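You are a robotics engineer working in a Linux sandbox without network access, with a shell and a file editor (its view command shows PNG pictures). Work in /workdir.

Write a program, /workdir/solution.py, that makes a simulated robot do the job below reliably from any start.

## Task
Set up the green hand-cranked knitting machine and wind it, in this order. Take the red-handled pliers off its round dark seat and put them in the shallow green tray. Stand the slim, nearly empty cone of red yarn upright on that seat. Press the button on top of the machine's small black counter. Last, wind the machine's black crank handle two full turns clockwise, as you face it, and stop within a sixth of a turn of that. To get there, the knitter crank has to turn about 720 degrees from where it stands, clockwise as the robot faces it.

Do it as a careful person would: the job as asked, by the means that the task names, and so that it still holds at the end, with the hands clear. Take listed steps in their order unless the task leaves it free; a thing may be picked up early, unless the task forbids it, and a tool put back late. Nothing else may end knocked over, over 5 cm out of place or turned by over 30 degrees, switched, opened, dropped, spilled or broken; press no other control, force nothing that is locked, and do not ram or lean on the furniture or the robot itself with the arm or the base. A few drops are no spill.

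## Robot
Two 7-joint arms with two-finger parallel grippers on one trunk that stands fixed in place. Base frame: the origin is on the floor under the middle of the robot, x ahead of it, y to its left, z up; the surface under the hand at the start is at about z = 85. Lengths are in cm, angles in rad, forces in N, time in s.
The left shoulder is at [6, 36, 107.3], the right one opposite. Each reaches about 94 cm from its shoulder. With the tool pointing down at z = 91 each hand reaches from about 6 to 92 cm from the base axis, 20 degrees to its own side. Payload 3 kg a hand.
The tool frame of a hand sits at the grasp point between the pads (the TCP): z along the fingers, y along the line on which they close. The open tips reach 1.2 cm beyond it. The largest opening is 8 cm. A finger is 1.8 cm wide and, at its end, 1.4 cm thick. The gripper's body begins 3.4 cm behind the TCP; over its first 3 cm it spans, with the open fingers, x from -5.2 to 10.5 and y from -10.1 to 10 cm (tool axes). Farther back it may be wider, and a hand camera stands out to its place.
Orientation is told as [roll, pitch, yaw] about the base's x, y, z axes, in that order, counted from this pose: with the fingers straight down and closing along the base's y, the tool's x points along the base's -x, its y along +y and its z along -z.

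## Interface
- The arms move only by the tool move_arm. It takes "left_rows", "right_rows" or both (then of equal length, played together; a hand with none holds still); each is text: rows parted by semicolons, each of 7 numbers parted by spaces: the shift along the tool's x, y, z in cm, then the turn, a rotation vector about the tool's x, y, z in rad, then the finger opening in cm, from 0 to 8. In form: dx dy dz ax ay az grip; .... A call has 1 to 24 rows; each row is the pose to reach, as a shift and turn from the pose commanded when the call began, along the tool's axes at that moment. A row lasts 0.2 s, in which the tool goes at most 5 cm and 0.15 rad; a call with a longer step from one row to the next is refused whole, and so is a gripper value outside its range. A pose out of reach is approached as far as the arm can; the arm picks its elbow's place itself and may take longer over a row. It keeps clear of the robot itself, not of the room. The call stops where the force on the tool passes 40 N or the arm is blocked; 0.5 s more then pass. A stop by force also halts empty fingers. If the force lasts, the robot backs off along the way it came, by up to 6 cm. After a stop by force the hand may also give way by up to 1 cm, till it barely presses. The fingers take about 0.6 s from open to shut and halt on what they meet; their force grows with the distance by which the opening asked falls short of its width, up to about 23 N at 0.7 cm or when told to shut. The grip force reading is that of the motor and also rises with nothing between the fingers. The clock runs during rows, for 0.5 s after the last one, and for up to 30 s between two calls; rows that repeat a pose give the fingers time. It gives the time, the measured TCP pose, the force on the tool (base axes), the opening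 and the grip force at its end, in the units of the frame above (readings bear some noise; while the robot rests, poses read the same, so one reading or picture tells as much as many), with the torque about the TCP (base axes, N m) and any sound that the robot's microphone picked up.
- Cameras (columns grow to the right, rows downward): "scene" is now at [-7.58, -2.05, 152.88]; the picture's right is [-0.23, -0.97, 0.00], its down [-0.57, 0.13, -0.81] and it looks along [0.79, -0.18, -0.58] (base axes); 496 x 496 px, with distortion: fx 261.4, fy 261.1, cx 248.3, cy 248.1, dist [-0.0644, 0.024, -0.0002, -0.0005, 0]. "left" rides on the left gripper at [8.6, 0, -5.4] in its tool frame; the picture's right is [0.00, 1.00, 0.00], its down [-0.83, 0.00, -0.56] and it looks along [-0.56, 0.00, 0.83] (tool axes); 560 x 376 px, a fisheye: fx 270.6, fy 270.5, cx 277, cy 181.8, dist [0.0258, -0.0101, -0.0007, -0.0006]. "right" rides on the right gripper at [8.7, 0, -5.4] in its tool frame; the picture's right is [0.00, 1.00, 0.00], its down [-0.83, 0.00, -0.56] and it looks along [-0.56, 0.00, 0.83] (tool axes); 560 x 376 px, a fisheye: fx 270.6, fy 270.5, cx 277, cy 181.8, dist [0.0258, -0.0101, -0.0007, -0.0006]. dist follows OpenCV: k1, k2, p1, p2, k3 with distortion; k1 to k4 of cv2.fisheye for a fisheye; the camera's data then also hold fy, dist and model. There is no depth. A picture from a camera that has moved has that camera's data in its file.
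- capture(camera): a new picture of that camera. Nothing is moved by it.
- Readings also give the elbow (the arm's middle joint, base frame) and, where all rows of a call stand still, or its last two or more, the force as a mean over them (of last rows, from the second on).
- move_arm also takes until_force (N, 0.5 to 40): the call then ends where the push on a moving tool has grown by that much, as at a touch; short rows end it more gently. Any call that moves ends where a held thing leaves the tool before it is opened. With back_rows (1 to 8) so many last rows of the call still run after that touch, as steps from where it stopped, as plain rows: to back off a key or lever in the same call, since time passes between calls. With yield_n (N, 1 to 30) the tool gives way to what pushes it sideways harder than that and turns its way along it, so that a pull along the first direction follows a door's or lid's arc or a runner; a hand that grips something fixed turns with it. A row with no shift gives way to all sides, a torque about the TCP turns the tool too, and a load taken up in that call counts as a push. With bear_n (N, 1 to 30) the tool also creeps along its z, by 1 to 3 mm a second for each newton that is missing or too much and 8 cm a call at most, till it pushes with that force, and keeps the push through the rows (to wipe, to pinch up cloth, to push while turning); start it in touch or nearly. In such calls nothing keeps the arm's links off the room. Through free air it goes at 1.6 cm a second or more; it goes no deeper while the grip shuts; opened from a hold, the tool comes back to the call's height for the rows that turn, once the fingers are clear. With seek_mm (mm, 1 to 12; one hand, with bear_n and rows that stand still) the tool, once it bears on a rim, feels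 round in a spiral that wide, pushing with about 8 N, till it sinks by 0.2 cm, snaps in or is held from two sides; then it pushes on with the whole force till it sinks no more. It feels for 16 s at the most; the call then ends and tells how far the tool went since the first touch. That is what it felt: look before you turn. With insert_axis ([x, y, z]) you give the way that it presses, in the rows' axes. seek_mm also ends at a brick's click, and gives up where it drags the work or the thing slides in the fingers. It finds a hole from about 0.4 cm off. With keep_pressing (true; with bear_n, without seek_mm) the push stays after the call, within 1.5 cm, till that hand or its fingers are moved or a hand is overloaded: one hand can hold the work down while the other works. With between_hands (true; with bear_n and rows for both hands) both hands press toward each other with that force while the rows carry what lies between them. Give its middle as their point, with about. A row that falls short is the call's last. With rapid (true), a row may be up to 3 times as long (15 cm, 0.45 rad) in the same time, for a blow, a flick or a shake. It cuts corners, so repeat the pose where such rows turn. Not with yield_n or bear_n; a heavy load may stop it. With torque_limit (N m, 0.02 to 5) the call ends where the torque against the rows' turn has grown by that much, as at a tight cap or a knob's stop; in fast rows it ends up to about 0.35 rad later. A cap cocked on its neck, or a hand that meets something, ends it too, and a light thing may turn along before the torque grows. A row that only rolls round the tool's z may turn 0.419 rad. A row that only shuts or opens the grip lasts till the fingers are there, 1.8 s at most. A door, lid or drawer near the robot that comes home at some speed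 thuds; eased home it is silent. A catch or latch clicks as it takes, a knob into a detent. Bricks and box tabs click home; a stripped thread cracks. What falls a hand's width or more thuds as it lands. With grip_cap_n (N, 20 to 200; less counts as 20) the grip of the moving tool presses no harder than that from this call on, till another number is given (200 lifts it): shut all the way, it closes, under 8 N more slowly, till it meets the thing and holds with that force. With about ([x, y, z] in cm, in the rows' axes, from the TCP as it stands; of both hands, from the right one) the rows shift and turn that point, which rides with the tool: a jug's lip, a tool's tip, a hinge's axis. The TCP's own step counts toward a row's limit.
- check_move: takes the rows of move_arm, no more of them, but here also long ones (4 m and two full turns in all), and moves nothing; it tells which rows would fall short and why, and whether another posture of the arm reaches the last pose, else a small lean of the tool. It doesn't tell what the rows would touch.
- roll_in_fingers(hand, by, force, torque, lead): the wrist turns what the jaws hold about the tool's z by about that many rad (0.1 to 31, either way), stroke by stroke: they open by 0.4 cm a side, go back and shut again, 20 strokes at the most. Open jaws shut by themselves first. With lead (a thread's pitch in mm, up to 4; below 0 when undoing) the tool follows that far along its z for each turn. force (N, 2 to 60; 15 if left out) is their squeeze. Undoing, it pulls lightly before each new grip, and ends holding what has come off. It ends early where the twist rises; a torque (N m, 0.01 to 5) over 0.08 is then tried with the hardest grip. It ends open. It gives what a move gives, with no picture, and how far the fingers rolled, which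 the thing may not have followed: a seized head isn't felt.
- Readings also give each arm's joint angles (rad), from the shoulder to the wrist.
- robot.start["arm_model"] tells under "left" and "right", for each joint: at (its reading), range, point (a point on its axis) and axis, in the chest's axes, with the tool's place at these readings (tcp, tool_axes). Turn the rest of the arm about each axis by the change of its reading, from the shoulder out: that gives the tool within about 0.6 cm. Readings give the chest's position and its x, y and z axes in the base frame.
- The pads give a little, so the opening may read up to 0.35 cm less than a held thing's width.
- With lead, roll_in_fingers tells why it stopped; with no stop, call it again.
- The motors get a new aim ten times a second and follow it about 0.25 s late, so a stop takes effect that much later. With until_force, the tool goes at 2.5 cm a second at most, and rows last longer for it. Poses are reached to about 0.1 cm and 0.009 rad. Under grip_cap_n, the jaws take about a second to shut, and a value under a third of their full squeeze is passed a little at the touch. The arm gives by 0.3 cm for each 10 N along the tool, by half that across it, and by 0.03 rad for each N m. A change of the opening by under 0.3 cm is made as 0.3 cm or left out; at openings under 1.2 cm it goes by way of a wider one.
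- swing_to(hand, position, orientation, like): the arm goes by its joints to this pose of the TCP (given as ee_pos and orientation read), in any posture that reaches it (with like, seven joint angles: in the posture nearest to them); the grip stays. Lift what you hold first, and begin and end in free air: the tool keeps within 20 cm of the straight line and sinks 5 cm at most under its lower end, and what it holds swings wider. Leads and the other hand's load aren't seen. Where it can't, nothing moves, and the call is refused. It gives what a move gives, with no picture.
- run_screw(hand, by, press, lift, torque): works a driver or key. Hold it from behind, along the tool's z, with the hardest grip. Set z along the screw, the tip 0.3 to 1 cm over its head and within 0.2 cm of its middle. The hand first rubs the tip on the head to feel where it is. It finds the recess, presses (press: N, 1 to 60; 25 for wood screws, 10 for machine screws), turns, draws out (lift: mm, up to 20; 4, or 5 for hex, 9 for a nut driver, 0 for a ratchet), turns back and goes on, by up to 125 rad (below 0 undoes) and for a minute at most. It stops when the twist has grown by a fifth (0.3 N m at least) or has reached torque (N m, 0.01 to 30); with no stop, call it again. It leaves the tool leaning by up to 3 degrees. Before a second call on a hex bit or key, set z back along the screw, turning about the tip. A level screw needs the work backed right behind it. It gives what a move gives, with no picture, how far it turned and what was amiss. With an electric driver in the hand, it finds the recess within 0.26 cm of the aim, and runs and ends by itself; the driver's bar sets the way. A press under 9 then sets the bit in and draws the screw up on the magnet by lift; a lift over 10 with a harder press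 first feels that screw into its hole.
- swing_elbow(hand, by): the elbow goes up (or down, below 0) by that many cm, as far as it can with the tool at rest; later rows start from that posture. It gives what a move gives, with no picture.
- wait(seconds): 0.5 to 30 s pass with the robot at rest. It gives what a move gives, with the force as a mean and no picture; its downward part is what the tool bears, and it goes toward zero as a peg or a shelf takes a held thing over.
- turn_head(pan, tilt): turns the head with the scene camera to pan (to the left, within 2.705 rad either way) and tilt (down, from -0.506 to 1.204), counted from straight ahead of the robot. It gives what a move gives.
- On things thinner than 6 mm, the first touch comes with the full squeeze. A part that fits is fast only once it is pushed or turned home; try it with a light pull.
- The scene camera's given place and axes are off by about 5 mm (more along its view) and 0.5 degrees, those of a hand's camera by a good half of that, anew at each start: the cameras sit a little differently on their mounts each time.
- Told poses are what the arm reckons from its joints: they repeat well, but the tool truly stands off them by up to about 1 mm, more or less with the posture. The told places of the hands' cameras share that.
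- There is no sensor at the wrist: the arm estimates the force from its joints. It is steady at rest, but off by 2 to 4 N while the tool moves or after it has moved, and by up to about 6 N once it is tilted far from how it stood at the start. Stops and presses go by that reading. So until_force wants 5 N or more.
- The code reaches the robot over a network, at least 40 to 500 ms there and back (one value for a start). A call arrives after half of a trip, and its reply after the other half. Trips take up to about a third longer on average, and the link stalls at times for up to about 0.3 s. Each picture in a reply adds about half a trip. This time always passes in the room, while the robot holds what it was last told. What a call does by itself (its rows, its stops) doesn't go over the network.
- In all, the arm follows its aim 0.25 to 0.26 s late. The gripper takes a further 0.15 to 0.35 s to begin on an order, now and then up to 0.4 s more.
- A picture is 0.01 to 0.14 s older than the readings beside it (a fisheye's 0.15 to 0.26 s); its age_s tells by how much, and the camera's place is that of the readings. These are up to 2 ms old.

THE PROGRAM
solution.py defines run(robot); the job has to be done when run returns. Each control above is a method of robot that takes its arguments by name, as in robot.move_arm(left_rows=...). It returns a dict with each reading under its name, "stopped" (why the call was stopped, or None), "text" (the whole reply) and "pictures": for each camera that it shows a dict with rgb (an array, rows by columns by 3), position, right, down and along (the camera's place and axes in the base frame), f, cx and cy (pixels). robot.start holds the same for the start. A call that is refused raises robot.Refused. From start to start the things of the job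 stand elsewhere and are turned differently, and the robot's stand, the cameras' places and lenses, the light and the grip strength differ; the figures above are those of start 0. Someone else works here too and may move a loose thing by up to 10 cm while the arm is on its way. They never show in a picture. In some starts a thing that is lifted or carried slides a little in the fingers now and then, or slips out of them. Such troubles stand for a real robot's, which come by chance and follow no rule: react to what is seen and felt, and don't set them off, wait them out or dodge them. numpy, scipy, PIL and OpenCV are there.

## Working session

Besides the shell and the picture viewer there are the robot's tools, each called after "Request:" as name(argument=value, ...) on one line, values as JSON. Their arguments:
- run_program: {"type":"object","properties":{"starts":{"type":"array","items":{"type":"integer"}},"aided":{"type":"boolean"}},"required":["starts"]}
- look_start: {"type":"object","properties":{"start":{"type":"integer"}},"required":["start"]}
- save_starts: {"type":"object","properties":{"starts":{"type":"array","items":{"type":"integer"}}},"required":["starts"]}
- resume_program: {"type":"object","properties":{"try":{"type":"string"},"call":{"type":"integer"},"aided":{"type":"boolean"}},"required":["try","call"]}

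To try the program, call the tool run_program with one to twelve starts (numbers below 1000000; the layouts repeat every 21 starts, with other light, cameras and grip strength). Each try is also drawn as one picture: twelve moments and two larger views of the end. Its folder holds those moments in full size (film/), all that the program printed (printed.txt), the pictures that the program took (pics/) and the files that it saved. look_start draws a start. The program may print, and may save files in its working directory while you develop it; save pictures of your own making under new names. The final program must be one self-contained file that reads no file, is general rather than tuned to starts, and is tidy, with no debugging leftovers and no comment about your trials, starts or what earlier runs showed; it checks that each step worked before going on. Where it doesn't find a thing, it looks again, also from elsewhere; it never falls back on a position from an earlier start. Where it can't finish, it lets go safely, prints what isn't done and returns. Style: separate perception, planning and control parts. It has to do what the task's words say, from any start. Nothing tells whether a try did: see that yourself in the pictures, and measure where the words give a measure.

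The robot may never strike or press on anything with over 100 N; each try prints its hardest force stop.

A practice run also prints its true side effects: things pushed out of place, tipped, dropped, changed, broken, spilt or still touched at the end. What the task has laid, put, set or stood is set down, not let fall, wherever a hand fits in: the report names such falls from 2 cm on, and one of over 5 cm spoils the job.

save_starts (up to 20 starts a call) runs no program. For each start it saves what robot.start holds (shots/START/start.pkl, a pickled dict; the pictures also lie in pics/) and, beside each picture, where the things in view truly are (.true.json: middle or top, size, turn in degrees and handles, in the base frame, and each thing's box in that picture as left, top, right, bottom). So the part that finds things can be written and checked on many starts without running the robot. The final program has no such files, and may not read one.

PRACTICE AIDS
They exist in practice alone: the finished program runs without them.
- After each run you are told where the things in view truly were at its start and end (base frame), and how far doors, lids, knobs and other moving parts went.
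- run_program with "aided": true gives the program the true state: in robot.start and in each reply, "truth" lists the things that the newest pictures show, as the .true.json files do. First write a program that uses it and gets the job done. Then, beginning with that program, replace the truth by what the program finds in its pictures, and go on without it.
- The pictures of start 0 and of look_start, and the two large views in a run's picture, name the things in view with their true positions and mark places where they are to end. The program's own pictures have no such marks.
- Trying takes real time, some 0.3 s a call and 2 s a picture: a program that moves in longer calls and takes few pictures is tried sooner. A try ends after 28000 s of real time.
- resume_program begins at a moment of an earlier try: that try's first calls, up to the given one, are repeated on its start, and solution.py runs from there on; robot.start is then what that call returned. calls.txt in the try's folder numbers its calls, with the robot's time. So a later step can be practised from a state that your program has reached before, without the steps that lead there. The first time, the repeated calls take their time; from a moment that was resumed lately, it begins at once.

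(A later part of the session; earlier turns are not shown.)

```bash
cd /workdir && cat src/d_control.py src/e_job.py
```

```text
# =============================================================================
# Control: readings, pictures and elementary moves
# =============================================================================

class Unfinished(Exception):
    """A step that cannot be done."""


class Body:
    """The robot, with its latest readings."""
    MOST_ROWS = 24

    def __init__(self, robot):
        self.robot, self.state = robot, robot.start
        self.arms = {hand: Arm(hand, robot.start["arm_model"][hand], robot.start["chest position"])
                     for hand in HANDS}
        self.opening = {hand: float(np.clip(round(self.gap(hand), 1), 0, OPEN)) for hand in HANDS}

    def tool(self, hand):
        axes = Rotation.from_euler("xyz", self.state[hand + "_orientation"]).as_matrix()
        return Pose(self.state[hand + "_ee_pos"], axes @ FINGERS_DOWN)

    def posture(self, hand):
        return np.array(self.state[hand + "_joint angles"])

    def gap(self, hand):
        return self.state[hand + "_finger_gap"]

    def force(self, hand):
        return np.array(self.state[hand + "_wrist_force"])

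    def look(self, hand):
        return View(self.robot.capture(camera=hand)["pictures"][hand], self.tool(hand), self.gap(hand))

    def look_round(self, pan, tilt):
        self.state = self.robot.turn_head(pan=float(pan), tilt=float(tilt))
        return View(self.robot.capture(camera="scene")["pictures"]["scene"])

    def follow(self, hand, path, **options):
        """Move the tool through poses, one a row; tells whether nothing stopped it."""
        path = list(path)
        while path:
            origin = self.tool(hand)
            path = line(origin, path[0], 4.5, 0.14) + path[1:]
            poses, path = path[:self.MOST_ROWS], path[self.MOST_ROWS:]
            rows = [(*origin.local(pose.p), *rotvec(origin.R.T @ pose.R), self.opening[hand]) for pose in poses]
            if not self._play(hand, rows, **options):
                return False
        return True

    def reach(self, hand, pose, step=2.0, **options):
        return self.follow(hand, line(self.tool(hand), pose, step), **options)

    def set_fingers(self, hand, opening):
        if opening != self.opening[hand]:
            self.opening[hand] = opening
            self._play(hand, [(0, 0, 0, 0, 0, 0, opening)] * 2)

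    def lower(self, hand, pose):
        """Bring what the hand holds down to a pose or a little beyond, till it rests on something."""
        self.reach(hand, pose.moved(0.8 * Z), 1.0, until_force=7)
        lowest, height = pose.moved(-1.5 * Z), np.inf
        while lowest.p[2] + 0.2 < self.tool(hand).p[2] < height - 0.15:
            height = self.tool(hand).p[2]
            self.reach(hand, lowest, 0.2, until_force=5)

    def push_down(self, hand, depth, most_force):
        """Press down in small steps, to the stop after a click; tells whether there was a click."""
        rest, clicked = self.force(hand), False
        step = (*self.tool(hand).R.T @ (-0.2 * Z), 0, 0, 0, self.opening[hand])
        for _ in range(round(depth / 0.2)):
            self._play(hand, [step])
            clicked |= "click" in str(self.state.get("heard"))
            if self.force(hand)[2] - rest[2] > (10 if clicked else most_force):
                break
        return clicked

    def _play(self, hand, rows, **options):
        text = "; ".join(" ".join(f"{value:.4f}" for value in row) for row in rows)
        self.state = self.robot.move_arm(**{hand + "_rows": text}, **options)
        return not self.state["stopped"]

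    def swing(self, hand, postures):
        """Go by the joints through postures, in short hops; tells whether the arm got there."""
        for goal in postures:
            start = self.posture(hand)
            hops = int(np.abs(goal - start)[:6].max() / 0.9) + 1
            for share in np.arange(1, hops + 1) / hops:
                posture = start + share * (goal - start)
                tool = self.arms[hand].tool(posture)
                try:
                    self.state = self.robot.swing_to(
                        hand=hand, position=tool.p.tolist(), like=posture.tolist(),
                        orientation=Rotation.from_matrix(tool.R @ FINGERS_DOWN).as_euler("xyz").tolist())
                except self.robot.Refused:
                    continue
                if self.state["stopped"]:
                    return False
            if self.tool(hand).distance(self.arms[hand].tool(goal)) > 3:
                return False
        return True


class Mover:
    """Takes the arms from place to place; while one works, the other is parked."""

    def __init__(self, body, scene):
        self.body, self.scene = body, scene

    def planner(self, hand, attempt=0):
        other_arm = self.body.arms[OTHER[hand]].spheres(PARKED, HAND_SPHERES)
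        return Planner(self.body.arms[hand], self.body.posture(hand), self.scene, other_arm, attempt)

    def best_plan(self, plan_with, attempt):
        """The cheaper of the two arms' plans as (hand, *plan), without its cost; or None."""
        plans = [(plan[0], hand, *plan[1:]) for hand in HANDS if (plan := plan_with(self.planner(hand, attempt)))]
        return min(plans, key=lambda plan: plan[0])[1:] if plans else None

    def fold_arms(self):
        """Park both arms before anything is known of the bench: first inward, then aside."""
        for hand in HANDS:
            folded = self.body.posture(hand)
            folded[1::2] = PARKED[1::2]
            self.body.swing(hand, [folded, PARKED])

    def park(self, hand):
        return np.abs(self.body.posture(hand) - PARKED).max() < 0.35 or self.travel(hand, PARKED)

    def go(self, hand, posture):
        return self.park(OTHER[hand]) and self.travel(hand, posture)

    def travel(self, hand, posture, load=None, without=()):
        for attempt in range(3):
            stops = self.planner(hand, attempt).swing(posture, self.body.opening[hand], load, without)
            if stops and self.body.swing(hand, stops):
                return True
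            self.rise(hand, 6)
        return False

    def rise(self, hand, height):
        """Lift the hand, straight up or up and back, whichever is freer."""
        tool, room = self.body.tool(hand), self.planner(hand).room()
        ways = [line(tool, tool.backed(back).moved(height * Z)) for back in (0, height / 2)]
        self.body.follow(hand, max(ways, key=lambda way: min(room.clearance(along(way, HAND_SPHERES)).min(), 1.0)))
# =============================================================================
# The job
# =============================================================================

class Lookout:
    """Keeps the scene up to date, and moves head and hands to where they can see."""
    HEAD_AIMS = ((0.0, 0.72), (0.5, 0.72), (-0.5, 0.72), (0.0, 0.5), (0.0, 0.95))
    # Places in the machine's axes from which the hands' cameras cover the bench.
    SEARCH_SPOTS = ((-5, 0, 2), (-32, 22, 0), (-32, -8, 0), (-32, -38, 0), (0, 24, 0))

    def __init__(self, body, mover, scene):
        self.body, self.mover, self.scene = body, mover, scene

    def spot(self, name, view, held=None):
        """Look for the tray, cone or pliers in a picture; note its pose and tell whether it was seen."""
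        scene = self.scene
        if name == "tray":
            pose = find_tray(view, BENCH_Z, cone_cover(scene.cone) + pliers_cover(held or scene.pliers))
        elif name == "cone":
            pose = find_cone(view, scene.machine)
        else:
            pose = find_pliers(view, scene.machine, scene.tray, scene.cone, scene.pliers)
        if pose:
            setattr(scene, name, pose)
        return pose is not None

    def overviews(self):
        for pan, tilt in self.HEAD_AIMS:
            yield self.body.look_round(pan, tilt)

    def close_views(self, point, count=3, distance=28):
        """Pictures of a point by the hands' cameras, each from another place."""
        options = [(cost, hand, posture) for hand in HANDS
                   for cost, posture in self.mover.planner(hand).viewpoints(point, distance)]
        visited = []
        for _, hand, posture in sorted(options, key=lambda option: option[0]):
            eye = self.body.arms[hand].tool(posture)(CAMERA_PLACE)
            if len(visited) < count and all(np.linalg.norm(eye - place) > 8 for place in visited):
                visited.append(eye)
                if self.mover.go(hand, posture):
                    yield self.body.look(hand)

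    def survey(self):
        """Find everything that the job needs, first from the head, then the machine from close by."""
        scene = self.scene
        for view in self.overviews():
            scene.machine = scene.machine or find_machine(view)
            if scene.winder is None:
                scene.winder = find_winder(view)
            if scene.machine and all([getattr(scene, name) or self.spot(name, view) for name in ("cone", "tray")]):
                scene.crank = find_crank(view, scene.machine) or 0.0
                if scene.winder is not None:
                    break
        if scene.machine is None:
            raise Unfinished("the knitting machine is not to be seen")
        for view in self.close_views(scene.machine((-3, -3, 2)), 4):
            if self.refine_machine(view):
                self.spot("pliers", view)
                break
        else:
            raise Unfinished("the machine's seat cannot be made out from close by")
        for name in ("pliers", "cone", "tray"):
            if getattr(scene, name) is None:
                self.search(name)

    def refine_machine(self, view):
        scene = self.scene
        machine = refine_machine(view, scene.machine, cone_cover(scene.cone) + pliers_cover(scene.pliers))
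        scene.machine = machine or scene.machine
        return machine is not None

    def inspect(self, name, point, count=2, distance=28):
        return any(self.spot(name, view) for view in self.close_views(point, count, distance))

    def search(self, name):
        """Find a thing: where it was last, then from the head, then all over the bench."""
        last = getattr(self.scene, name)
        if last and self.inspect(name, last.p + 2 * Z):
            return
        if all([self.mover.park(hand) for hand in HANDS]):
            for view in self.overviews():
                if self.spot(name, view) and self.inspect(name, getattr(self.scene, name).p + 2 * Z):
                    return
        if not any(self.inspect(name, self.scene.machine(spot), 1, 36) for spot in self.SEARCH_SPOTS):
            raise Unfinished(f"the {name} cannot be found")

    def crank_angle(self, hand, near):
        """The crank's angle, in the turn that is nearest to a given one."""
        machine = self.scene.machine
        angle = find_crank(self.body.look(hand), machine)
        return None if angle is None else near + wrap(angle - near)


class Job:
    ATTEMPTS = 8

    def __init__(self, robot):
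        self.scene, self.body = Scene(), Body(robot)
        self.mover = Mover(self.body, self.scene)
        self.lookout = Lookout(self.body, self.mover, self.scene)

    # ---- carrying

    def bring(self, cargo):
        """Put a thing in its place, and see that it is there."""
        for attempt in range(self.ATTEMPTS):
            if plan := self.mover.best_plan(lambda planner: planner.transfer(cargo), attempt):
                hand, posture, grip = plan
                if self.grasp(hand, cargo, posture, grip) and self.holds(hand, cargo):
                    self.carry(hand, cargo, grip)
            elif cargo is PLIERS and (plan := self.mover.best_plan(Planner.drag, attempt)):
                hand, posture, grip, slide = plan
                if self.grasp(hand, cargo, posture, grip):
                    self.body.follow(hand, [self.body.tool(hand) * pose for pose in slide])
            else:
                hand = None
            if hand:
                self.let_go(hand, cargo)
            if not (hand and self.lookout.spot(cargo.name, self.body.look(hand))):
                self.lookout.search(cargo.name)
            if cargo.arrived(self.scene):
                return
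        raise Unfinished(f"the {cargo.name} could not be put in place")

    def grasp(self, hand, cargo, posture, grip):
        """Come at a thing in stages, looking at each, and shut the fingers; False if it is not as planned."""
        body = self.body
        body.set_fingers(hand, OPEN)
        if not self.mover.go(hand, posture):
            return False
        tool = getattr(self.scene, cargo.name) * grip
        for stage in range(len(cargo.halts)):
            body.reach(hand, cargo.stations(tool)[stage])
            if not self.lookout.spot(cargo.name, body.look(hand)):
                return False
            expected, tool = tool, getattr(self.scene, cargo.name) * grip
            if tool.distance(expected) > 2.0 or tool.angle(expected) > 0.2:
                return False
        body.reach(hand, tool, 0.5, until_force=7)
        if body.tool(hand).distance(tool) > 0.6:
            return False
        body.set_fingers(hand, 0.0)
        return body.gap(hand) > 1.0

    def holds(self, hand, cargo):
        return cargo.widths[0] < self.body.gap(hand) < cargo.widths[1]

    def carry(self, hand, cargo, grip):
        """Take what the hand holds to its place and set it down; gives up where it slips out."""
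        body, checked = self.body, False
        for attempt in range(5):
            planner, start = self.mover.planner(hand, attempt), body.tool(hand)
            legs = planner.delivery(cargo, grip, start)
            if legs is None:
                if not self.hoist(hand, cargo, grip, planner):
                    return
                continue
            up, across, down = legs
            if not (body.follow(hand, up) and body.follow(hand, across) and self.holds(hand, cargo)):
                return
            end = down[-1]
            if checked and np.hypot(*(end.p - start.p)[:2]) < 3:
                body.lower(hand, end)
                if cargo is CONE or body.tool(hand).p[2] < end.p[2] + 1.5:
                    return
                checked = False
                continue
            view = body.look(hand)
            checked = cargo is CONE or self.lookout.spot("tray", view, body.tool(hand) * grip.inverse())

    def hoist(self, hand, cargo, grip, planner):
        landings = planner.landings(cargo, grip, self.body.tool(hand))
        if not landings:
            return False
        self.mover.rise(hand, 10)
        return self.mover.travel(hand, landings[0][2], cargo.held(grip), (cargo.name,)) and self.holds(hand, cargo)

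    def let_go(self, hand, cargo):
        body = self.body
        tool = body.tool(hand)
        if body.opening[hand] < OPEN:
            body.set_fingers(hand, cargo.release)
        body.follow(hand, cargo.approach(tool)[-2::-1])
        body.set_fingers(hand, OPEN)
```

```bash
cd /workdir && cat old/e_job.py; cat dev/dbg.py; cat dev/lib.py
```

```text
# =============================================================================
# The job
# =============================================================================

class Job:
    def __init__(self, robot):
        self.body, self.scene = Body(robot), Scene()

    def planner(self, hand):
        other = self.body.arms[HANDS[hand == HANDS[0]]]
        return Planner(self.body.arms[hand], self.body.posture(hand), self.scene, other.spheres(PARKED, HAND_SPHERES))

    def best(self, plan_with):
        """The hand with the cheapest plan, and that plan; (None, None) if neither has one."""
        plans = [(hand, plan) for hand in HANDS if (plan := plan_with(self.planner(hand)))]
        return min(plans, key=lambda option: option[1][0], default=(None, None))

    def parked(self, hand):
        return np.abs(self.body.posture(hand) - PARKED).max() < 0.35

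    def park(self, hand):
        return self.parked(hand) or self.travel(hand, PARKED)

    def travel(self, hand, posture):
        stops = self.planner(hand).swing(posture, self.body.opening[hand])
        return stops is not None and self.body.swing(hand, stops)

    def go(self, hand, posture):
        return self.park(HANDS[hand == HANDS[0]]) and self.travel(hand, posture)

    def fold_arms(self):
        for hand in HANDS:
            folded = self.body.posture(hand)
            folded[1::2] = PARKED[1::2]
            self.body.swing(hand, [folded, PARKED])

    def survey(self):
        scene = self.scene
        for pan in (0.0, 0.5, -0.5):
            view = self.body.look_round(pan, 0.72)
            scene.machine = scene.machine or find_machine(view)
            if scene.winder is None:
                scene.winder = find_winder(view)
            if scene.machine:
                scene.cone = scene.cone or find_cone(view, scene.machine)
                scene.tray = scene.tray or find_tray(view, BENCH_Z, cone_cover(scene.cone))
            if scene.machine and scene.cone and scene.tray and scene.winder is not None:
                return

    def views_of(self, point, distance=28):
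        options = sorted(((cost, hand, posture) for hand in HANDS
                          for cost, posture in self.planner(hand).viewpoints(point, distance)), key=lambda o: o[0])
        for _, hand, posture in options[:4]:
            if self.go(hand, posture):
                yield self.body.look(hand)

    def find(self, cargo, view):
        if cargo is PLIERS:
            return find_pliers(view, self.scene.machine, self.scene.tray, self.scene.cone, self.scene.pliers)
        return find_cone(view, self.scene.machine)

    def holds(self, hand, cargo):
        return cargo.widths[0] < self.body.gap(hand) < cargo.widths[1]

    def pick(self, hand, cargo, grip, posture):
        body, scene = self.body, self.scene
        if not self.go(hand, posture):
            return False
        pose = getattr(scene, cargo.name)
        for station in range(2):
            body.reach(hand, cargo.stations(pose * grip)[station])
            seen = self.find(cargo, body.look(hand))
            print('seen', None if seen is None else (seen.p, seen.yaw))
            if seen is None:
                return False
            if cargo is CONE:
                seen = Pose(seen.p, pose.R)
            pose = seen
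            setattr(scene, cargo.name, pose)
        body.reach(hand, pose * grip, 0.5, until_force=8)
        body.set_fingers(hand, 0)
        body.look(hand)
        return self.holds(hand, cargo)

    def deliver(self, hand, cargo, grip, goals, gap):
        body = self.body
        legs = self.planner(hand).delivery(cargo, grip, body.tool(hand), goals, gap)
        if legs is None:
            raise Unfinished('no delivery')
        up, across, down = legs
        body.follow(hand, up)
        body.look(hand)
        body.follow(hand, across)
        body.look(hand)
        end = down[-1]
        body.reach(hand, end.moved(0.8 * Z), 1.0, until_force=8)
        body.reach(hand, end.moved(-1.0 * Z), 0.2, until_force=5)
        print('touch at', body.tool(hand).p - end.p)
        body.set_fingers(hand, gap)
        body.follow(hand, cargo.approach(body.tool(hand))[::-1][1:])
        body.set_fingers(hand, 8)
        setattr(self.scene, cargo.name, end * grip.inverse())
        seen = self.find(cargo, body.look(hand))
        print('placed', None if seen is None else (seen.p, seen.yaw))

    def do(self):
        body, scene = self.body, self.scene
        self.fold_arms()
        self.survey()
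        for view in self.views_of(scene.machine((-3, -3, 2))):
            scene.machine = refine_machine(view, scene.machine, cone_cover(scene.cone)) or scene.machine
            scene.pliers = self.find(PLIERS, view)
            if scene.pliers:
                break
        print('machine', scene.machine.p, scene.machine.yaw, 'pliers', scene.pliers.p, scene.pliers.yaw)
        for cargo, grips, goals, gap in ((PLIERS, pliers_grips, pliers_goals, 6.2), (CONE, cone_grips, cone_goals, 8)):
            hand, plan = self.best(lambda planner: planner.transfer(cargo, list(grips()), goals(scene)))
            _, grip, posture = plan
            if self.pick(hand, cargo, grip, posture):
                self.deliver(hand, cargo, grip, goals(scene), gap)
        hand, (_, posture, tool) = self.best(lambda planner: planner.press(scene.machine(BUTTON)))
        self.go(hand, posture)
        body.reach(hand, tool.moved(9 * Z))
        button = find_button(body.look(hand), scene.machine)
        print('button', button, scene.machine(BUTTON))
        tool = tool.moved(button - scene.machine(BUTTON))
        body.set_fingers(hand, 0)
        body.reach(hand, tool.moved(0.8 * Z), 1.5, until_force=8)
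        body.look(hand)
        for depth in np.arange(0.4, -1.0, -0.2):
            body.reach(hand, tool.moved(depth * Z))
            if np.linalg.norm(body.force(hand)) > 25:
                break
        body.look(hand)
        body.reach(hand, tool.moved(9 * Z))
        hand, (_, posture, fork) = self.best(lambda planner: planner.winding(0, 4 * np.pi))
        body.set_fingers(hand, Fork.GAP)
        self.go(hand, posture)
        body.reach(hand, fork.waiting(0))
        view = body.look(hand)
        print('crank', find_crank(view, scene.machine))
        body.reach(hand, fork.at(0, 0), 1.0, until_force=8)
        for a, b in fork.strokes(0, 4 * np.pi):
            body.follow(hand, fork.reset(body.tool(hand), a))
            print('crank before', a, find_crank(body.look(hand), scene.machine))
            body.follow(hand, fork.stroke(a, b))
            print('crank after', b, find_crank(body.look(hand), scene.machine))
        body.reach(hand, fork.waiting(4 * np.pi))
        print('crank', find_crank(body.look(hand), scene.machine))
        self.park(hand)


def run(robot):
    Job(robot).do()


# ---- development only ----
import time as _time
np.set_printoptions(precision=2, suppress=True, linewidth=200)
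class _Spy:
    def __init__(s, r): s.r, s.start, s.Refused, s.n, s.hand = r, r.start, r.Refused, 0, 'left'
    def __getattr__(s, name):
        f = getattr(s.r, name)
        def call(**kw):
            try: t = f(**kw)
            except s.Refused as e:
                print('   REFUSED', name, str(e)[:200]); raise
            s.n += 1
            h = kw.get('hand') or ('left' if 'left_rows' in kw else 'right' if 'right_rows' in kw else s.hand); s.hand = h
            if name == 'capture':
                print(f'   #{s.n} capture', kw['camera'])
                for x in t.get('truth', []):
                    if x['name'] in ('pliers', 'nearly empty cone', 'knitter crank', 'knitter zero button'):
                        print('      true', x['name'], x['centre'], x.get('yaw'), x.get('tilt'), x.get('now'))
            else:
                rows = kw.get(h + '_rows', '')
                print(f"   #{s.n} {name} {h[0]} n={rows.count(';') + 1} t={t['time']} p={t[h + '_ee_pos']} o={t[h + '_orientation']} F={t[h + '_wrist_force']} gap={t[h + '_finger_gap']}/{t[h + '_finger_force']}"
                      + (f" q={np.array(t[h + '_joint angles'])} d={np.abs(np.array(t[h + '_joint angles']) - kw['like']).max():.2f}" if name == 'swing_to' else '')
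                      + (f" STOP {t['stopped']}" if t['stopped'] else '')
                      + ''.join(f' {k}={v}' for k, v in t.items() if 'sound' in k or 'heard' in k))
            return t
        return call
_run = run
def run(robot): _run(_Spy(robot))
import glob,pickle,json,sys,time
import numpy as np
np.set_printoptions(precision=2,suppress=True,linewidth=200)
for _f in sorted(glob.glob('/workdir/src/*.py')): exec(compile(open(_f).read(),_f,'exec'))
def load(s):
    d=pickle.load(open(f'/workdir/shots/{s}/start.pkl','rb')); T={}
    for c in ['scene','left','right']:
        for t in json.load(open(f'/workdir/shots/{s}/pics/000_{c}.true.json'))['things']:
            T[t['name']+('_top' if 'top' in t else '')]=t
    return d,T
def tool_of(d,h): return Pose(d[h+'_ee_pos'],Rotation.from_euler('xyz',d[h+'_orientation']).as_matrix()@FINGERS_DOWN)
def views(d): return {c:View(p,None if c=='scene' else tool_of(d,c)) for c,p in d['pictures'].items()}
def true_poses(T):
    m=Pose([*T['knitter supply seat_top']['top'][:2],85]); t=T['passed sample tray_top']; tray=Pose.flat(*t['top'][:2],85,np.radians(t['yaw']))
    c=Pose([*T['nearly empty cone']['centre'][:2],85]); p=T['pliers']; pl=Pose.flat(*p['centre'],np.radians(p['yaw']))*Pose([0,.75,0])
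    return m,tray,c,pl
def picview(f,gap=8.0):
    p=json.load(open(f.replace('.png','.json'))); p['rgb']=cv2.imread(f)[:,:,::-1].copy(); v=View(p)
    if v.fisheye:
        Rc=axes_from(np.array([-.563,0,.8265]),Y); R=v.camera.R@Rc.T; v.tool=Pose(v.camera.p-R@[8.6,0,-5.4],R); v.gap=gap
    return v
def overlay(w,parts):
    im=w.rgb[:,:,::-1].copy(); im[~w.seen]//=2; L=w.paint(parts); e=(L!=np.roll(L,1,0))|(L!=np.roll(L,1,1)); im[e]=(0,255,255); return cv2.resize(im,(330,330))
def setup(s):
    d,T=load(s); m,tray,c,pl=true_poses(T); pl.p[2]=87.9
    sc=Scene(m,tray,c,pl,m((-13,50.5,0)),0.0); arms={h:Arm(h,d['arm_model'][h],d['chest position']) for h in HANDS}
    P={h:Planner(arms[h],PARKED.copy(),sc,arms[o].spheres(PARKED,HAND_SPHERES)) for h,o in (HANDS,HANDS[::-1])}
    return sc,P
def desc(t): return f'tilt {np.degrees(np.arccos(-t.R[2,2])):.0f} hd {np.degrees(bearing(t.R[:,2])):.0f} side {np.degrees(np.arcsin(t.R[2,1])):.0f}'
```

```bash
cd /workdir && sed -n 290,336p src/c_plan.py; ls runs/007_start17 runs/007_start17/film; cat runs/007_start17/printed.txt | cut -c1-220
```

```text
        return bearing(point - self.arm.shoulder)

    def self_clearance(self, q):
        """Gap between the wrist or hand and the robot's own arm base, upper arm and head post."""
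        links = self.arm.links(q)
        ends = carried(np.array([(0, 0, -4, 11), (0, 0, -22, 10)]), *links[-1])
        base = np.hypot(*np.moveaxis(ends[..., :2] - self.arm.shoulder[:2], -1, 0))
        base = np.hypot(base, np.maximum(ends[..., 2] - self.arm.shoulder[2], 0)) - 12
        upper = np.linalg.norm(ends[..., :3] - (links[2][0] + 16 * links[2][1][..., 2])[..., None, :], axis=-1) - 9
        limbs = self.arm.spheres(q, HAND_SPHERES[-12:])
        post = np.hypot(limbs[..., 0] + 8, limbs[..., 1]) - limbs[..., 3] - 10
        return np.minimum((np.minimum(base, upper) - ends[..., 3]).min(-1), post.min(-1))

    def best_start(self, room, path, starts=None):
        """Cost and posture in which to begin a path so that the arm can follow it freely, or None."""
        if starts is None:
            starts = self.arm.postures(path[0])
            if not len(starts) or not len(self.arm.postures(path[-1])):
                return None
            starts = starts[room.clearance(self.arm.spheres(starts)) > 2]
            starts = starts[np.argsort(self.posture_cost(starts))[:60]]
            starts = starts[::max(1, len(starts) // 20)]
        if not len(starts):
            return None
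        trail, good = self.arm.follow(starts, path)
        if not good.any():
            return None
        trail = trail[::-2][::-1, good]
        gap = np.minimum(room.clearance(self.arm.spheres(trail)), self.self_clearance(trail) + 2).min(0)
        cost = (self.posture_cost(starts[good]) + 0.3 * np.maximum(7 - gap, 0)
                + 4 * np.maximum(0.4 - self.arm.slack(trail).min(0), 0) + self.variety * self.random.random())
        cost[gap < 2] = np.inf
        return (cost.min(), starts[good][cost.argmin()]) if np.isfinite(cost.min()) else None

    def can_follow(self, path, *without):
        """Whether the arm gets along a path from its present posture."""
        return self.best_start(self.room(*without), path, self.posture[None]) is not None

    def posture_cost(self, q):
        """Low for postures near the present one with the elbow up."""
        elbow = self.arm.links(q)[3][0][..., 2] - self.arm.shoulder[2]
        return (0.25 * np.abs(q - self.posture) @ JOINT_COST + 0.03 * np.maximum(15 - elbow, 0)
                + 0.3 * np.maximum(np.abs(q[..., [0, 2, 4]]) - 1.3, 0).sum(-1))

    def hand_fits(self, room, path, gap, body=0.3, fingers=0.05):
        return (room.clearance(along(path, HAND_SPHERES)).min() > body
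                and room.clearance(along(path, finger_spheres(gap))).min() > fingers)
runs/007_start17:
calls.txt
film
film.png
pics
printed.txt
solution.py

runs/007_start17/film:
00_0s.png
01_10s.png
02_30s.png
03_42s.png
04_55s.png
05_75s.png
06_89s.png
07_106s.png
08_122s.png
09_136s.png
10_167s.png
11_182s.png
   #1 swing_to l n=1 t=2.2 p=[37.11, 26.65, 127.0] o=[0.061, -0.014, 0.014] F=[-1.5, 0.5, -0.1] gap=7.99/0.1 q=[ 0.2  -0.7   0.08  2.2  -0.01  1.64  0.28] d=0.00
   #2 swing_to l n=1 t=4.2 p=[33.69, 53.07, 127.1] o=[-0.002, -0.002, 0.55] F=[-0.6, 0.3, -0.8] gap=7.99/0.0 q=[-0.53 -0.7  -0.01  2.2  -0.01  1.64  0.01] d=0.02
   #3 swing_to r n=1 t=6.5 p=[37.97, -30.17, 127.03] o=[-0.047, -0.009, -0.016] F=[-0.2, 2.5, 0.1] gap=7.99/0.0 q=[ 0.1  -0.7   0.07  2.2  -0.    1.64  0.17] d=0.01
   #4 swing_to r n=1 t=8.5 p=[33.65, -53.02, 127.08] o=[0.006, 0.002, -0.548] F=[0.4, 3.5, 1.2] gap=7.99/0.0 q=[-0.53 -0.7  -0.01  2.2  -0.01  1.64  0.01] d=0.02
   #5 turn_head r n=1 t=9.8 p=[33.67, -53.0, 127.08] o=[0.004, 0.0, -0.548] F=[0.2, 3.6, 1.1] gap=7.99/0.0
   #6 capture scene
      true pliers [77.6, 4.3, 87.9] 166.0 1 None
      true nearly empty cone [43.6, -14.1, 93.7] 81.0 0 None
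      true knitter zero button [64.0, -8.5, 91.6] None None -0.0
      true knitter crank [57.8, -22.0, 99.0] None None 0.0
   #7 swing_to l n=1 t=12.0 p=[61.46, 31.54, 119.51] o=[-0.51, 0.229, 0.964] F=[-0.6, 2.5, 0.7] gap=7.99/0.1 q=[-0.29 -0.19  0.22  2.07  0.61  1.05  0.7 ] d=0.01
   #8 swing_to l n=1 t=13.8 p=[69.99, 7.78, 104.31] o=[0.002, 0.922, 2.077] F=[1.7, 4.0, 0.8] gap=7.99/0.1 q=[-0.02  0.32  0.44  1.94  1.23  0.45  1.39] d=0.01
   #9 capture left
      true pliers [77.6, 4.3, 87.9] 166.0 1 None
      true nearly empty cone [43.6, -14.1, 93.7] 81.0 0 None
      true knitter zero button [64.0, -8.5, 91.6] None None -0.0
      true knitter crank [57.8, -22.0, 99.0] None None 0.0
machine [76.12  5.36 85.  ] 0.008750000000000011 pliers [77.3   3.88 87.9 ] 2.8990625000000003
   #10 swing_to l n=1 t=17.5 p=[74.23, 25.02, 97.53] o=[-0.424, 0.503, 1.506] F=[0.3, 2.9, 1.1] gap=7.99/0.1 q=[-0.06  0.4   0.2   1.93  0.84  0.49  1.04] d=0.01
   #11 swing_to l n=1 t=19.1 p=[75.75, 9.93, 99.42] o=[-0.403, 0.11, 0.529] F=[0.7, 2.0, 0.0] gap=7.99/0.1 q=[0.08 0.58 0.27 1.54 0.28 0.83 0.67] d=0.01
   #12 swing_to l n=1 t=21.4 p=[76.43, 4.13, 100.48] o=[0.0, -0.103, -0.241] F=[-0.3, 1.4, 0.3] gap=7.99/0.1 q=[ 0.21  0.77  0.35  1.15 -0.28  1.16  0.31] d=0.00
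   #13 move_arm l n=1 t=22.3 p=[76.45, 4.13, 100.58] o=[-0.002, -0.103, -0.241] F=[-0.4, 1.2, -0.1] gap=7.99/0.0
   #14 capture left
      true pliers [77.6, 4.3, 87.9] 166.0 1 None
      true nearly empty cone [43.6, -14.1, 93.7] 81.0 0 None
      true knitter zero button [64.0, -8.5, 91.6] None None -0.0
      true knitter crank [57.8, -22.0, 99.0] None None 0.0
seen (array([77.49,  3.29, 87.9 ]), np.float64(2.891875))
   #15 move_arm l n=5 t=24.2 p=[76.98, 3.32, 92.49] o=[0.002, -0.11, -0.249] F=[-1.0, 1.5, 1.1] gap=7.99/0.1
   #16 capture left
      true pliers [77.6, 4.3, 87.9] 166.0 1 None
      true nearly empty cone [43.6, -14.1, 93.7] 81.0 0 None
      true knitter zero button [64.0, -8.5, 91.6] None None -0.0
      true knitter crank [57.8, -22.0, 99.0] None None 0.0
seen (array([77.71,  3.28, 87.9 ]), np.float64(2.8909375))
   #17 move_arm l n=8 t=26.7 p=[77.44, 3.44, 88.59] o=[0.0, -0.103, -0.257] F=[-0.3, 0.9, 0.1] gap=7.99/0.1
   #18 move_arm l n=2 t=28.6 p=[77.44, 3.45, 88.59] o=[0.0, -0.103, -0.257] F=[-0.3, 0.7, 0.0] gap=4.92/23.0
   #19 capture left
      true pliers [77.6, 4.2, 87.9] 166.0 1 None
      true nearly empty cone [43.6, -14.1, 93.7] 81.0 0 None
      true knitter zero button [64.0, -8.5, 91.6] None None -0.0
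      true knitter crank [57.8, -22.0, 99.0] None None 0.0
   #20 move_arm l n=2 t=29.9 p=[77.46, 3.46, 91.04] o=[0.0, -0.101, -0.256] F=[0.6, 0.6, -2.3] gap=4.92/22.3
   #21 capture left
      true pliers [77.6, 4.2, 90.3] 166.0 1 None
      true nearly empty cone [43.6, -14.1, 93.7] 81.0 0 None
      true knitter zero button [64.0, -8.5, 91.6] None None -0.0
      true knitter crank [57.8, -22.0, 99.0] None None 0.0
   #22 move_arm l n=24 t=35.5 p=[44.09, 37.19, 90.97] o=[0.001, -0.101, 1.534] F=[-1.8, -0.1, -2.4] gap=4.92/23.1
   #23 move_arm l n=1 t=36.4 p=[42.62, 38.62, 90.95] o=[-0.003, -0.108, 1.606] F=[-0.4, 0.2, -1.7] gap=4.92/23.2
   #24 capture left
      true pliers [41.9, 38.5, 90.2] -87.0 1 None
      true nearly empty cone [43.6, -14.1, 93.7] 81.0 0 None
      true knitter zero button [64.0, -8.5, 91.6] None None -0.0
      true knitter crank [57.8, -22.0, 99.0] None None 0.0
   #25 move_arm l n=4 t=38.5 p=[42.66, 38.65, 87.69] o=[-0.003, -0.106, 1.614] F=[-1.1, -0.6, -2.1] gap=4.92/22.8
   #26 move_arm l n=10 t=40.5 p=[42.66, 38.68, 86.91] o=[-0.002, -0.108, 1.614] F=[-1.2, -0.6, -2.3] gap=4.92/22.2 STOP stopped in row 7 (left hand): the force on the tool changed by as much as was asked; the commanded p
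touch at [-0.03  0.01  0.06]
   #27 move_arm l n=2 t=41.7 p=[42.69, 38.67, 86.92] o=[-0.004, -0.108, 1.614] F=[-1.1, -0.6, 0.0] gap=6.2/0.1
   #28 move_arm l n=6 t=43.6 p=[42.73, 38.08, 98.85] o=[-0.002, -0.106, 1.615] F=[-0.4, 0.9, -0.5] gap=6.2/0.0
   #29 move_arm l n=2 t=45.0 p=[42.73, 38.07, 98.87] o=[-0.001, -0.108, 1.615] F=[-0.4, 0.9, -0.3] gap=7.99/0.1
   #30 capture left
      true pliers [42.0, 38.6, 86.2] -87.0 1 None
      true nearly empty cone [43.6, -14.1, 93.7] 81.0 0 None
      true knitter zero button [64.0, -8.5, 91.6] None None -0.0
      true knitter crank [57.8, -22.0, 99.0] None None 0.0
placed (array([42.87, 39.02, 86.2 ]), np.float64(-1.5066827181510405))
   #31 swing_to l n=1 t=48.5 p=[42.91, 24.28, 98.59] o=[0.115, 0.372, 1.587] F=[1.2, 0.8, -0.4] gap=7.99/0.0 q=[ 0.05 -0.33  0.12  2.66  0.54  0.93  1.38] d=0.00
   #32 swing_to l n=1 t=50.3 p=[42.94, 9.1, 102.01] o=[0.136, 0.906, 1.585] F=[3.6, 1.3, 2.2] gap=7.99/0.1 q=[ 0.11 -0.22  0.25  2.57  1.23  1.03  1.06] d=0.02
   #33 swing_to l n=1 t=52.0 p=[43.5, -3.75, 108.61] o=[-0.031, 1.451, 1.54] F=[4.8, 2.0, 0.8] gap=7.99/0.1 q=[ 0.25 -0.11  0.3   2.48  1.93  1.13  0.72] d=0.11
   #34 move_arm l n=1 t=52.9 p=[43.49, -3.73, 108.6] o=[0.049, 1.452, 1.62] F=[4.8, 1.9, 1.1] gap=7.99/0.1
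   #35 capture left
      true pliers [42.0, 38.6, 86.2] -87.0 1 None
      true nearly empty cone [43.6, -14.1, 93.7] 81.0 0 None
      true knitter zero button [64.0, -8.5, 91.6] None None -0.0
      true knitter crank [57.8, -22.0, 99.0] None None 0.0
seen (array([ 43.74, -14.2 ,  85.  ]), np.float64(0.0))
   #36 move_arm l n=5 t=54.7 p=[43.77, -7.75, 99.64] o=[-0.047, 1.445, 1.522] F=[5.0, 2.1, 1.9] gap=7.99/0.0
   #37 capture left
      true pliers [42.0, 38.6, 86.2] -87.0 1 None
      true nearly empty cone [43.6, -14.1, 93.7] 81.0 0 None
      true knitter zero button [64.0, -8.5, 91.6] None None -0.0
      true knitter crank [57.8, -22.0, 99.0] None None 0.0
seen (array([ 43.74, -14.25,  85.  ]), np.float64(0.0))
   #38 move_arm l n=14 t=58.4 p=[43.78, -14.23, 97.44] o=[0.035, 1.452, 1.602] F=[5.4, 3.0, 1.9] gap=7.99/0.1
   #39 move_arm l n=2 t=60.5 p=[43.73, -14.27, 97.45] o=[0.028, 1.452, 1.604] F=[4.8, 3.2, 1.5] gap=5.64/22.7
   #40 capture left
      true pliers [42.0, 38.6, 86.2] -87.0 1 None
      true nearly empty cone [43.7, -14.1, 93.7] 82.0 1 None
      true knitter zero button [64.0, -8.5, 91.6] None None -0.0
      true knitter crank [57.8, -22.0, 99.0] None None 0.0
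   #41 move_arm l n=3 t=62.2 p=[43.75, -14.22, 101.33] o=[0.031, 1.452, 1.609] F=[4.7, 2.0, 1.1] gap=5.64/22.5
   #42 capture left
      true pliers [42.0, 38.6, 86.2] -87.0 1 None
      true nearly empty cone [43.7, -14.1, 97.6] 82.0 1 None
      true knitter zero button [64.0, -8.5, 91.6] None None -0.0
      true knitter crank [57.8, -22.0, 99.0] None None 0.0
   #43 move_arm l n=21 t=67.3 p=[76.26, 5.19, 101.21] o=[0.018, 1.449, 2.117] F=[1.7, 4.4, 2.8] gap=5.64/23.6
   #44 capture left
      true pliers [42.0, 38.6, 86.2] -87.0 1 None
      true nearly empty cone [76.1, 5.3, 97.5] 112.0 1 None
      true knitter zero button [64.0, -8.5, 91.6] None None -0.0
      true knitter crank [57.8, -22.0, 99.0] None None 0.0
   #45 move_arm l n=1 t=68.5 p=[76.13, 5.31, 100.4] o=[0.019, 1.451, 2.119] F=[2.9, 4.6, 3.3] gap=5.64/23.3
   #46 move_arm l n=10 t=70.6 p=[76.11, 5.34, 99.53] o=[0.014, 1.45, 2.112] F=[2.7, 4.2, 3.2] gap=5.64/22.7 STOP stopped in row 7 (left hand): the force on the tool changed by as much as was asked; the commanded pose now
touch at [-0.02 -0.02  0.03]
   #47 move_arm l n=2 t=72.0 p=[76.11, 5.34, 99.52] o=[0.014, 1.45, 2.112] F=[2.5, 4.4, 3.0] gap=7.99/0.1
   #48 move_arm l n=9 t=75.2 p=[71.0, 13.8, 110.7] o=[0.012, 1.451, 2.112] F=[1.9, 4.2, 1.6] gap=7.99/0.1
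   #49 move_arm l n=2 t=76.2 p=[71.0, 13.8, 110.7] o=[0.014, 1.45, 2.112] F=[1.7, 4.3, 1.7] gap=7.99/0.0
   #50 capture left
      true pliers [42.0, 38.6, 86.2] -87.0 1 None
      true nearly empty cone [75.9, 5.5, 95.8] 112.0 0 None
      true knitter zero button [64.0, -8.5, 91.6] None None -0.0
      true knitter crank [57.8, -22.0, 99.0] None None 0.0
placed (array([76.13,  5.55, 87.1 ]), np.float64(0.0))
   #51 swing_to l n=1 t=79.2 p=[66.9, 2.55, 107.66] o=[-0.935, 0.673, 0.492] F=[5.4, 2.9, 1.6] gap=7.99/0.1 q=[0.1  0.34 0.25 1.83 1.26 0.95 0.38] d=0.01
   #52 swing_to l n=1 t=80.9 p=[64.0, -4.02, 103.88] o=[-0.613, 0.009, -0.227] F=[2.1, 1.2, -0.7] gap=7.99/0.1 q=[ 0.28  0.45  0.24  1.63  0.59  0.99 -0.04] d=0.01
   #53 swing_to l n=1 t=82.6 p=[64.38, -8.65, 102.37] o=[0.0, -0.145, -1.156] F=[-1.4, 1.6, -1.1] gap=7.99/0.1 q=[ 0.44  0.57  0.26  1.43 -0.08  1.03 -0.47] d=0.01
   #54 move_arm l n=1 t=83.4 p=[64.49, -8.54, 102.38] o=[0.002, -0.155, -1.143] F=[-0.7, 1.3, -0.3] gap=7.99/0.2
   #55 capture left
      true pliers [42.0, 38.6, 86.2] -87.0 1 None
      true nearly empty cone [75.9, 5.5, 95.8] 112.0 0 None
      true knitter zero button [64.0, -8.5, 91.6] None None -0.0
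      true knitter crank [57.8, -22.0, 99.0] None None 0.0
button [63.74 -8.74 92.1 ] [64.24 -8.24 92.1 ]
   #56 move_arm l n=2 t=85.5 p=[64.47, -8.56, 102.41] o=[0.004, -0.157, -1.143] F=[-0.7, 1.3, 0.0] gap=0.0/15.1
   #57 move_arm l n=6 t=89.4 p=[63.87, -9.1, 94.2] o=[-0.005, -0.152, -1.152] F=[0.2, 0.9, 0.7] gap=0.0/15.2
   #58 capture left
      true pliers [42.0, 38.6, 86.2] -87.0 1 None
      true nearly empty cone [75.9, 5.5, 95.8] 112.0 0 None
      true knitter zero button [64.0, -8.5, 91.6] None None -0.0
      true knitter crank [57.8, -22.0, 99.0] None None 0.0
   #59 move_arm l n=1 t=90.4 p=[63.89, -9.09, 93.72] o=[-0.002, -0.145, -1.152] F=[0.1, 1.4, 1.1] gap=0.0/14.5
   #60 move_arm l n=1 t=91.3 p=[63.96, -9.08, 93.63] o=[0.007, -0.148, -1.143] F=[-0.5, 1.6, 1.1] gap=0.0/15.0
   #61 move_arm l n=1 t=92.1 p=[63.84, -9.22, 93.35] o=[-0.005, -0.152, -1.152] F=[-0.2, -0.3, 1.9] gap=0.0/15.1
   #62 move_arm l n=1 t=92.9 p=[63.91, -9.13, 93.24] o=[-0.005, -0.152, -1.152] F=[-0.8, -0.8, 3.5] gap=0.0/14.7
   #63 move_arm l n=1 t=93.8 p=[64.01, -9.11, 93.09] o=[0.005, -0.148, -1.144] F=[-0.9, -0.7, 3.8] gap=0.0/15.1 heard=click
   #64 move_arm l n=1 t=94.6 p=[63.96, -9.1, 92.98] o=[0.007, -0.15, -1.15] F=[0.5, -0.6, 7.5] gap=0.0/14.5
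   #65 move_arm l n=1 t=95.4 p=[63.96, -9.08, 92.97] o=[0.001, -0.16, -1.148] F=[1.2, 0.6, 13.9] gap=0.0/14.8
   #66 capture left
      true pliers [42.0, 38.6, 86.2] -87.0 1 None
      true nearly empty cone [75.9, 5.5, 95.8] 112.0 0 None
      true knitter zero button [64.0, -8.5, 91.2] None None 0.4
      true knitter crank [57.8, -22.0, 99.0] None None 0.0
   #67 move_arm l n=5 t=97.4 p=[63.79, -9.2, 101.62] o=[-0.005, -0.143, -1.148] F=[-0.3, 1.5, -0.2] gap=0.0/15.2
   #68 move_arm l n=2 t=100.0 p=[63.87, -9.19, 101.58] o=[-0.005, -0.143, -1.155] F=[0.2, 0.7, 0.4] gap=5.58/0.0
   #69 swing_to l n=1 t=101.5 p=[56.34, -10.62, 127.9] o=[0.476, -0.108, -1.574] F=[-1.7, 1.2, 0.3] gap=5.58/0.0 q=[ 0.55  0.18  0.3   1.46 -0.36  1.13 -0.63] d=0.07
   #70 swing_to l n=1 t=103.1 p=[54.06, -15.36, 111.99] o=[0.594, 0.618, -2.002] F=[-2.8, 2.8, 1.0] gap=5.58/0.0 q=[ 0.78  0.34  0.24  1.64 -1.    1.12 -0.76] d=0.01
   #71 swing_to l n=1 t=104.8 p=[45.98, -21.86, 98.45] o=[-0.005, 1.224, 3.141] F=[-2.7, 4.4, 1.9] gap=5.58/0.1 q=[ 1.02  0.5   0.16  1.83 -1.63  1.1  -0.89] d=0.01
   #72 move_arm l n=1 t=105.6 p=[46.0, -21.84, 98.5] o=[0.002, 1.222, -3.131] F=[-2.7, 4.4, 2.1] gap=5.58/0.1
   #73 capture left
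      true pliers [42.0, 38.6, 86.2] -87.0 1 None
      true nearly empty cone [75.9, 5.5, 95.8] 112.0 0 None
      true knitter zero button [64.0, -8.5, 91.6] None None -0.0
      true knitter crank [57.8, -22.0, 99.0] None None 0.0
crank 0.0025000000000005977
   #74 move_arm l n=10 t=110.3 p=[54.95, -21.84, 96.58] o=[0.002, 1.216, -3.124] F=[-3.5, 3.8, 1.8] gap=5.58/0.1
   #75 move_arm l n=1 t=111.2 p=[54.91, -21.85, 96.46] o=[0.0, 1.225, -3.135] F=[-3.1, 3.8, 1.9] gap=5.58/0.0
   #76 capture left
      true pliers [42.0, 38.6, 86.2] -87.0 1 None
      true nearly empty cone [75.9, 5.5, 95.8] 112.0 0 None
      true knitter zero button [64.0, -8.5, 91.6] None None -0.0
      true knitter crank [57.8, -22.0, 99.0] None None 0.0
crank before 0 -0.0031853071795854724
   #77 move_arm l n=19 t=115.8 p=[54.93, -14.81, 103.47] o=[-1.215, -0.004, 1.574] F=[-4.2, 5.5, 1.5] gap=5.58/0.0
   #78 capture left
      true pliers [42.0, 38.6, 86.2] -87.0 1 None
      true nearly empty cone [75.9, 5.5, 95.8] 112.0 0 None
      true knitter zero button [64.0, -8.5, 91.6] None None -0.0
      true knitter crank [57.8, -17.5, 103.3] None None 87.7
crank after 1.5707963267948966 1.5624999999999991
   #79 move_arm l n=24 t=121.5 p=[54.91, -14.76, 103.51] o=[1.216, 0.222, -1.635] F=[-2.6, 3.8, 1.2] gap=5.58/0.0
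   #80 move_arm l n=2 t=122.6 p=[54.9, -14.83, 103.54] o=[1.216, 0.0, -1.562] F=[-3.6, 4.3, 2.2] gap=5.58/0.1
   #81 capture left
      true pliers [42.0, 38.6, 86.2] -87.0 1 None
      true nearly empty cone [75.9, 5.5, 95.8] 112.0 0 None
      true knitter zero button [64.0, -8.5, 91.6] None None -0.0
      true knitter crank [57.8, -17.5, 103.3] None None 87.7
crank before 1.5707963267948966 1.5337500000000004
   #82 move_arm l n=24 t=128.2 p=[54.89, -27.98, 106.91] o=[-1.179, 0.473, 1.761] F=[-3.0, 4.6, 1.7] gap=5.58/0.2
   #83 move_arm l n=9 t=130.7 p=[55.11, -28.8, 103.38] o=[-1.222, 0.0, 1.585] F=[-3.7, 4.7, 0.2] gap=5.58/0.1
   #84 capture left
      true pliers [42.0, 38.6, 86.2] -87.0 1 None
      true nearly empty cone [75.9, 5.5, 95.8] 112.0 0 None
      true knitter zero button [64.0, -8.5, 91.6] None None -0.0
      true knitter crank [57.8, -26.5, 103.5] None None 269.5
crank after 4.71238898038469 -1.595685307179587
   #85 move_arm l n=24 t=136.3 p=[54.99, -28.85, 103.57] o=[1.208, 0.223, -1.651] F=[-2.2, 3.9, 2.3] gap=5.58/0.1
   #86 move_arm l n=2 t=137.3 p=[55.0, -28.8, 103.49] o=[1.224, 0.0, -1.56] F=[-2.7, 4.9, 0.0] gap=5.58/0.1
   #87 capture left
      true pliers [42.0, 38.6, 86.2] -87.0 1 None
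      true nearly empty cone [75.9, 5.5, 95.8] 112.0 0 None
      true knitter zero button [64.0, -8.5, 91.6] None None -0.0
      true knitter crank [57.8, -26.5, 103.5] None None 269.5
crank before 4.71238898038469 -1.5744353071795865
   #88 move_arm l n=24 t=143.0 p=[55.02, -15.75, 100.08] o=[-1.178, 0.469, 1.763] F=[-0.9, 3.4, -0.5] gap=5.61/0.7
   #89 move_arm l n=9 t=145.4 p=[54.83, -14.79, 103.48] o=[-1.216, 0.004, 1.579] F=[-4.0, 4.5, 2.0] gap=5.58/0.1
   #90 capture left
      true pliers [42.0, 38.6, 86.2] -87.0 1 None
      true nearly empty cone [75.9, 5.5, 95.8] 112.0 0 None
      true knitter zero button [64.0, -8.5, 91.6] None None -0.0
      true knitter crank [57.8, -17.5, 103.3] None None 448.0
crank after 7.853981633974483 1.5749999999999997
   #91 move_arm l n=24 t=151.1 p=[54.9, -14.82, 103.51] o=[1.211, 0.222, -1.641] F=[-3.9, 4.4, -0.4] gap=5.58/0.0
   #92 move_arm l n=2 t=152.1 p=[54.89, -14.8, 103.51] o=[1.22, 0.002, -1.569] F=[-3.6, 4.4, 0.7] gap=5.58/0.1
   #93 capture left
      true pliers [42.0, 38.6, 86.2] -87.0 1 None
      true nearly empty cone [75.9, 5.5, 95.8] 112.0 0 None
      true knitter zero button [64.0, -8.5, 91.6] None None -0.0
      true knitter crank [57.8, -17.5, 103.3] None None 448.0
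crank before 7.853981633974483 1.5350000000000008
   #94 move_arm l n=24 t=157.7 p=[55.03, -28.06, 106.86] o=[-1.178, 0.469, 1.766] F=[-2.3, 3.3, 3.1] gap=5.58/0.1
   #95 move_arm l n=9 t=160.2 p=[55.13, -28.74, 103.5] o=[-1.22, 0.0, 1.581] F=[-3.4, 5.2, 1.2] gap=5.58/0.0
   #96 capture left
      true pliers [42.0, 38.6, 86.2] -87.0 1 None
      true nearly empty cone [75.9, 5.5, 95.8] 112.0 0 None
      true knitter zero button [64.0, -8.5, 91.6] None None -0.0
      true knitter crank [57.8, -26.5, 103.6] None None 628.4
crank after 10.995574287564276 -1.6219353071795855
   #97 move_arm l n=24 t=165.8 p=[54.96, -28.85, 103.55] o=[1.213, 0.22, -1.642] F=[-3.6, 5.0, 0.8] gap=5.58/0.0
   #98 move_arm l n=2 t=166.8 p=[55.1, -28.85, 103.48] o=[1.22, 0.002, -1.562] F=[-3.4, 3.7, 0.7] gap=5.58/0.0
   #99 capture left
      true pliers [42.0, 38.6, 86.2] -87.0 1 None
      true nearly empty cone [75.9, 5.5, 95.8] 112.0 0 None
      true knitter zero button [64.0, -8.5, 91.6] None None -0.0
      true knitter crank [57.8, -26.5, 103.6] None None 628.4
crank before 10.995574287564276 -1.596935307179587
   #100 move_arm l n=19 t=171.5 p=[54.95, -21.72, 96.46] o=[0.002, 1.22, -3.135] F=[-1.5, 3.8, 0.6] gap=5.58/0.0
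   #101 capture left
      true pliers [42.0, 38.6, 86.2] -87.0 1 None
      true nearly empty cone [75.9, 5.5, 95.8] 112.0 0 None
      true knitter zero button [64.0, -8.5, 91.6] None None -0.0
      true knitter crank [57.8, -22.2, 99.0] None None 717.4
crank after 12.566370614359172 -0.05125000000000018
   #102 move_arm l n=5 t=173.5 p=[45.94, -21.96, 98.55] o=[0.0, 1.222, -3.131] F=[-4.1, 3.8, 1.4] gap=5.58/0.2
   #103 capture left
      true pliers [42.0, 38.6, 86.2] -87.0 1 None
      true nearly empty cone [75.9, 5.5, 95.8] 112.0 0 None
      true knitter zero button [64.0, -8.5, 91.6] None None -0.0
      true knitter crank [57.8, -22.2, 99.0] None None 717.4
crank -0.0444353071795869
   #104 swing_to l n=1 t=176.2 p=[57.8, 1.88, 132.04] o=[1.115, 0.97, -1.489] F=[-3.2, 4.9, 0.2] gap=5.58/0.1 q=[ 0.82 -0.03  0.04  1.83 -1.37  1.28 -0.85] d=0.03
   #105 swing_to l n=1 t=177.8 p=[45.76, 31.36, 153.61] o=[1.198, 0.442, -0.911] F=[-4.0, 2.4, -0.8] gap=5.58/0.0 q=[ 0.44 -0.57  0.09  1.84 -1.13  1.48 -0.82] d=0.03
   #106 swing_to l n=1 t=180.2 p=[42.1, 46.81, 137.81] o=[0.62, 0.043, -0.33] F=[-4.0, -1.2, -2.3] gap=5.58/0.2 q=[-0.06 -0.63  0.05  2.01 -0.56  1.56 -0.41] d=0.01
   #107 swing_to l n=1 t=181.8 p=[33.72, 52.99, 127.09] o=[-0.002, -0.003, 0.554] F=[1.0, -0.5, -0.3] gap=5.58/0.0 q=[-0.53 -0.7  -0.01  2.2  -0.01  1.64  0.01] d=0.02
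```

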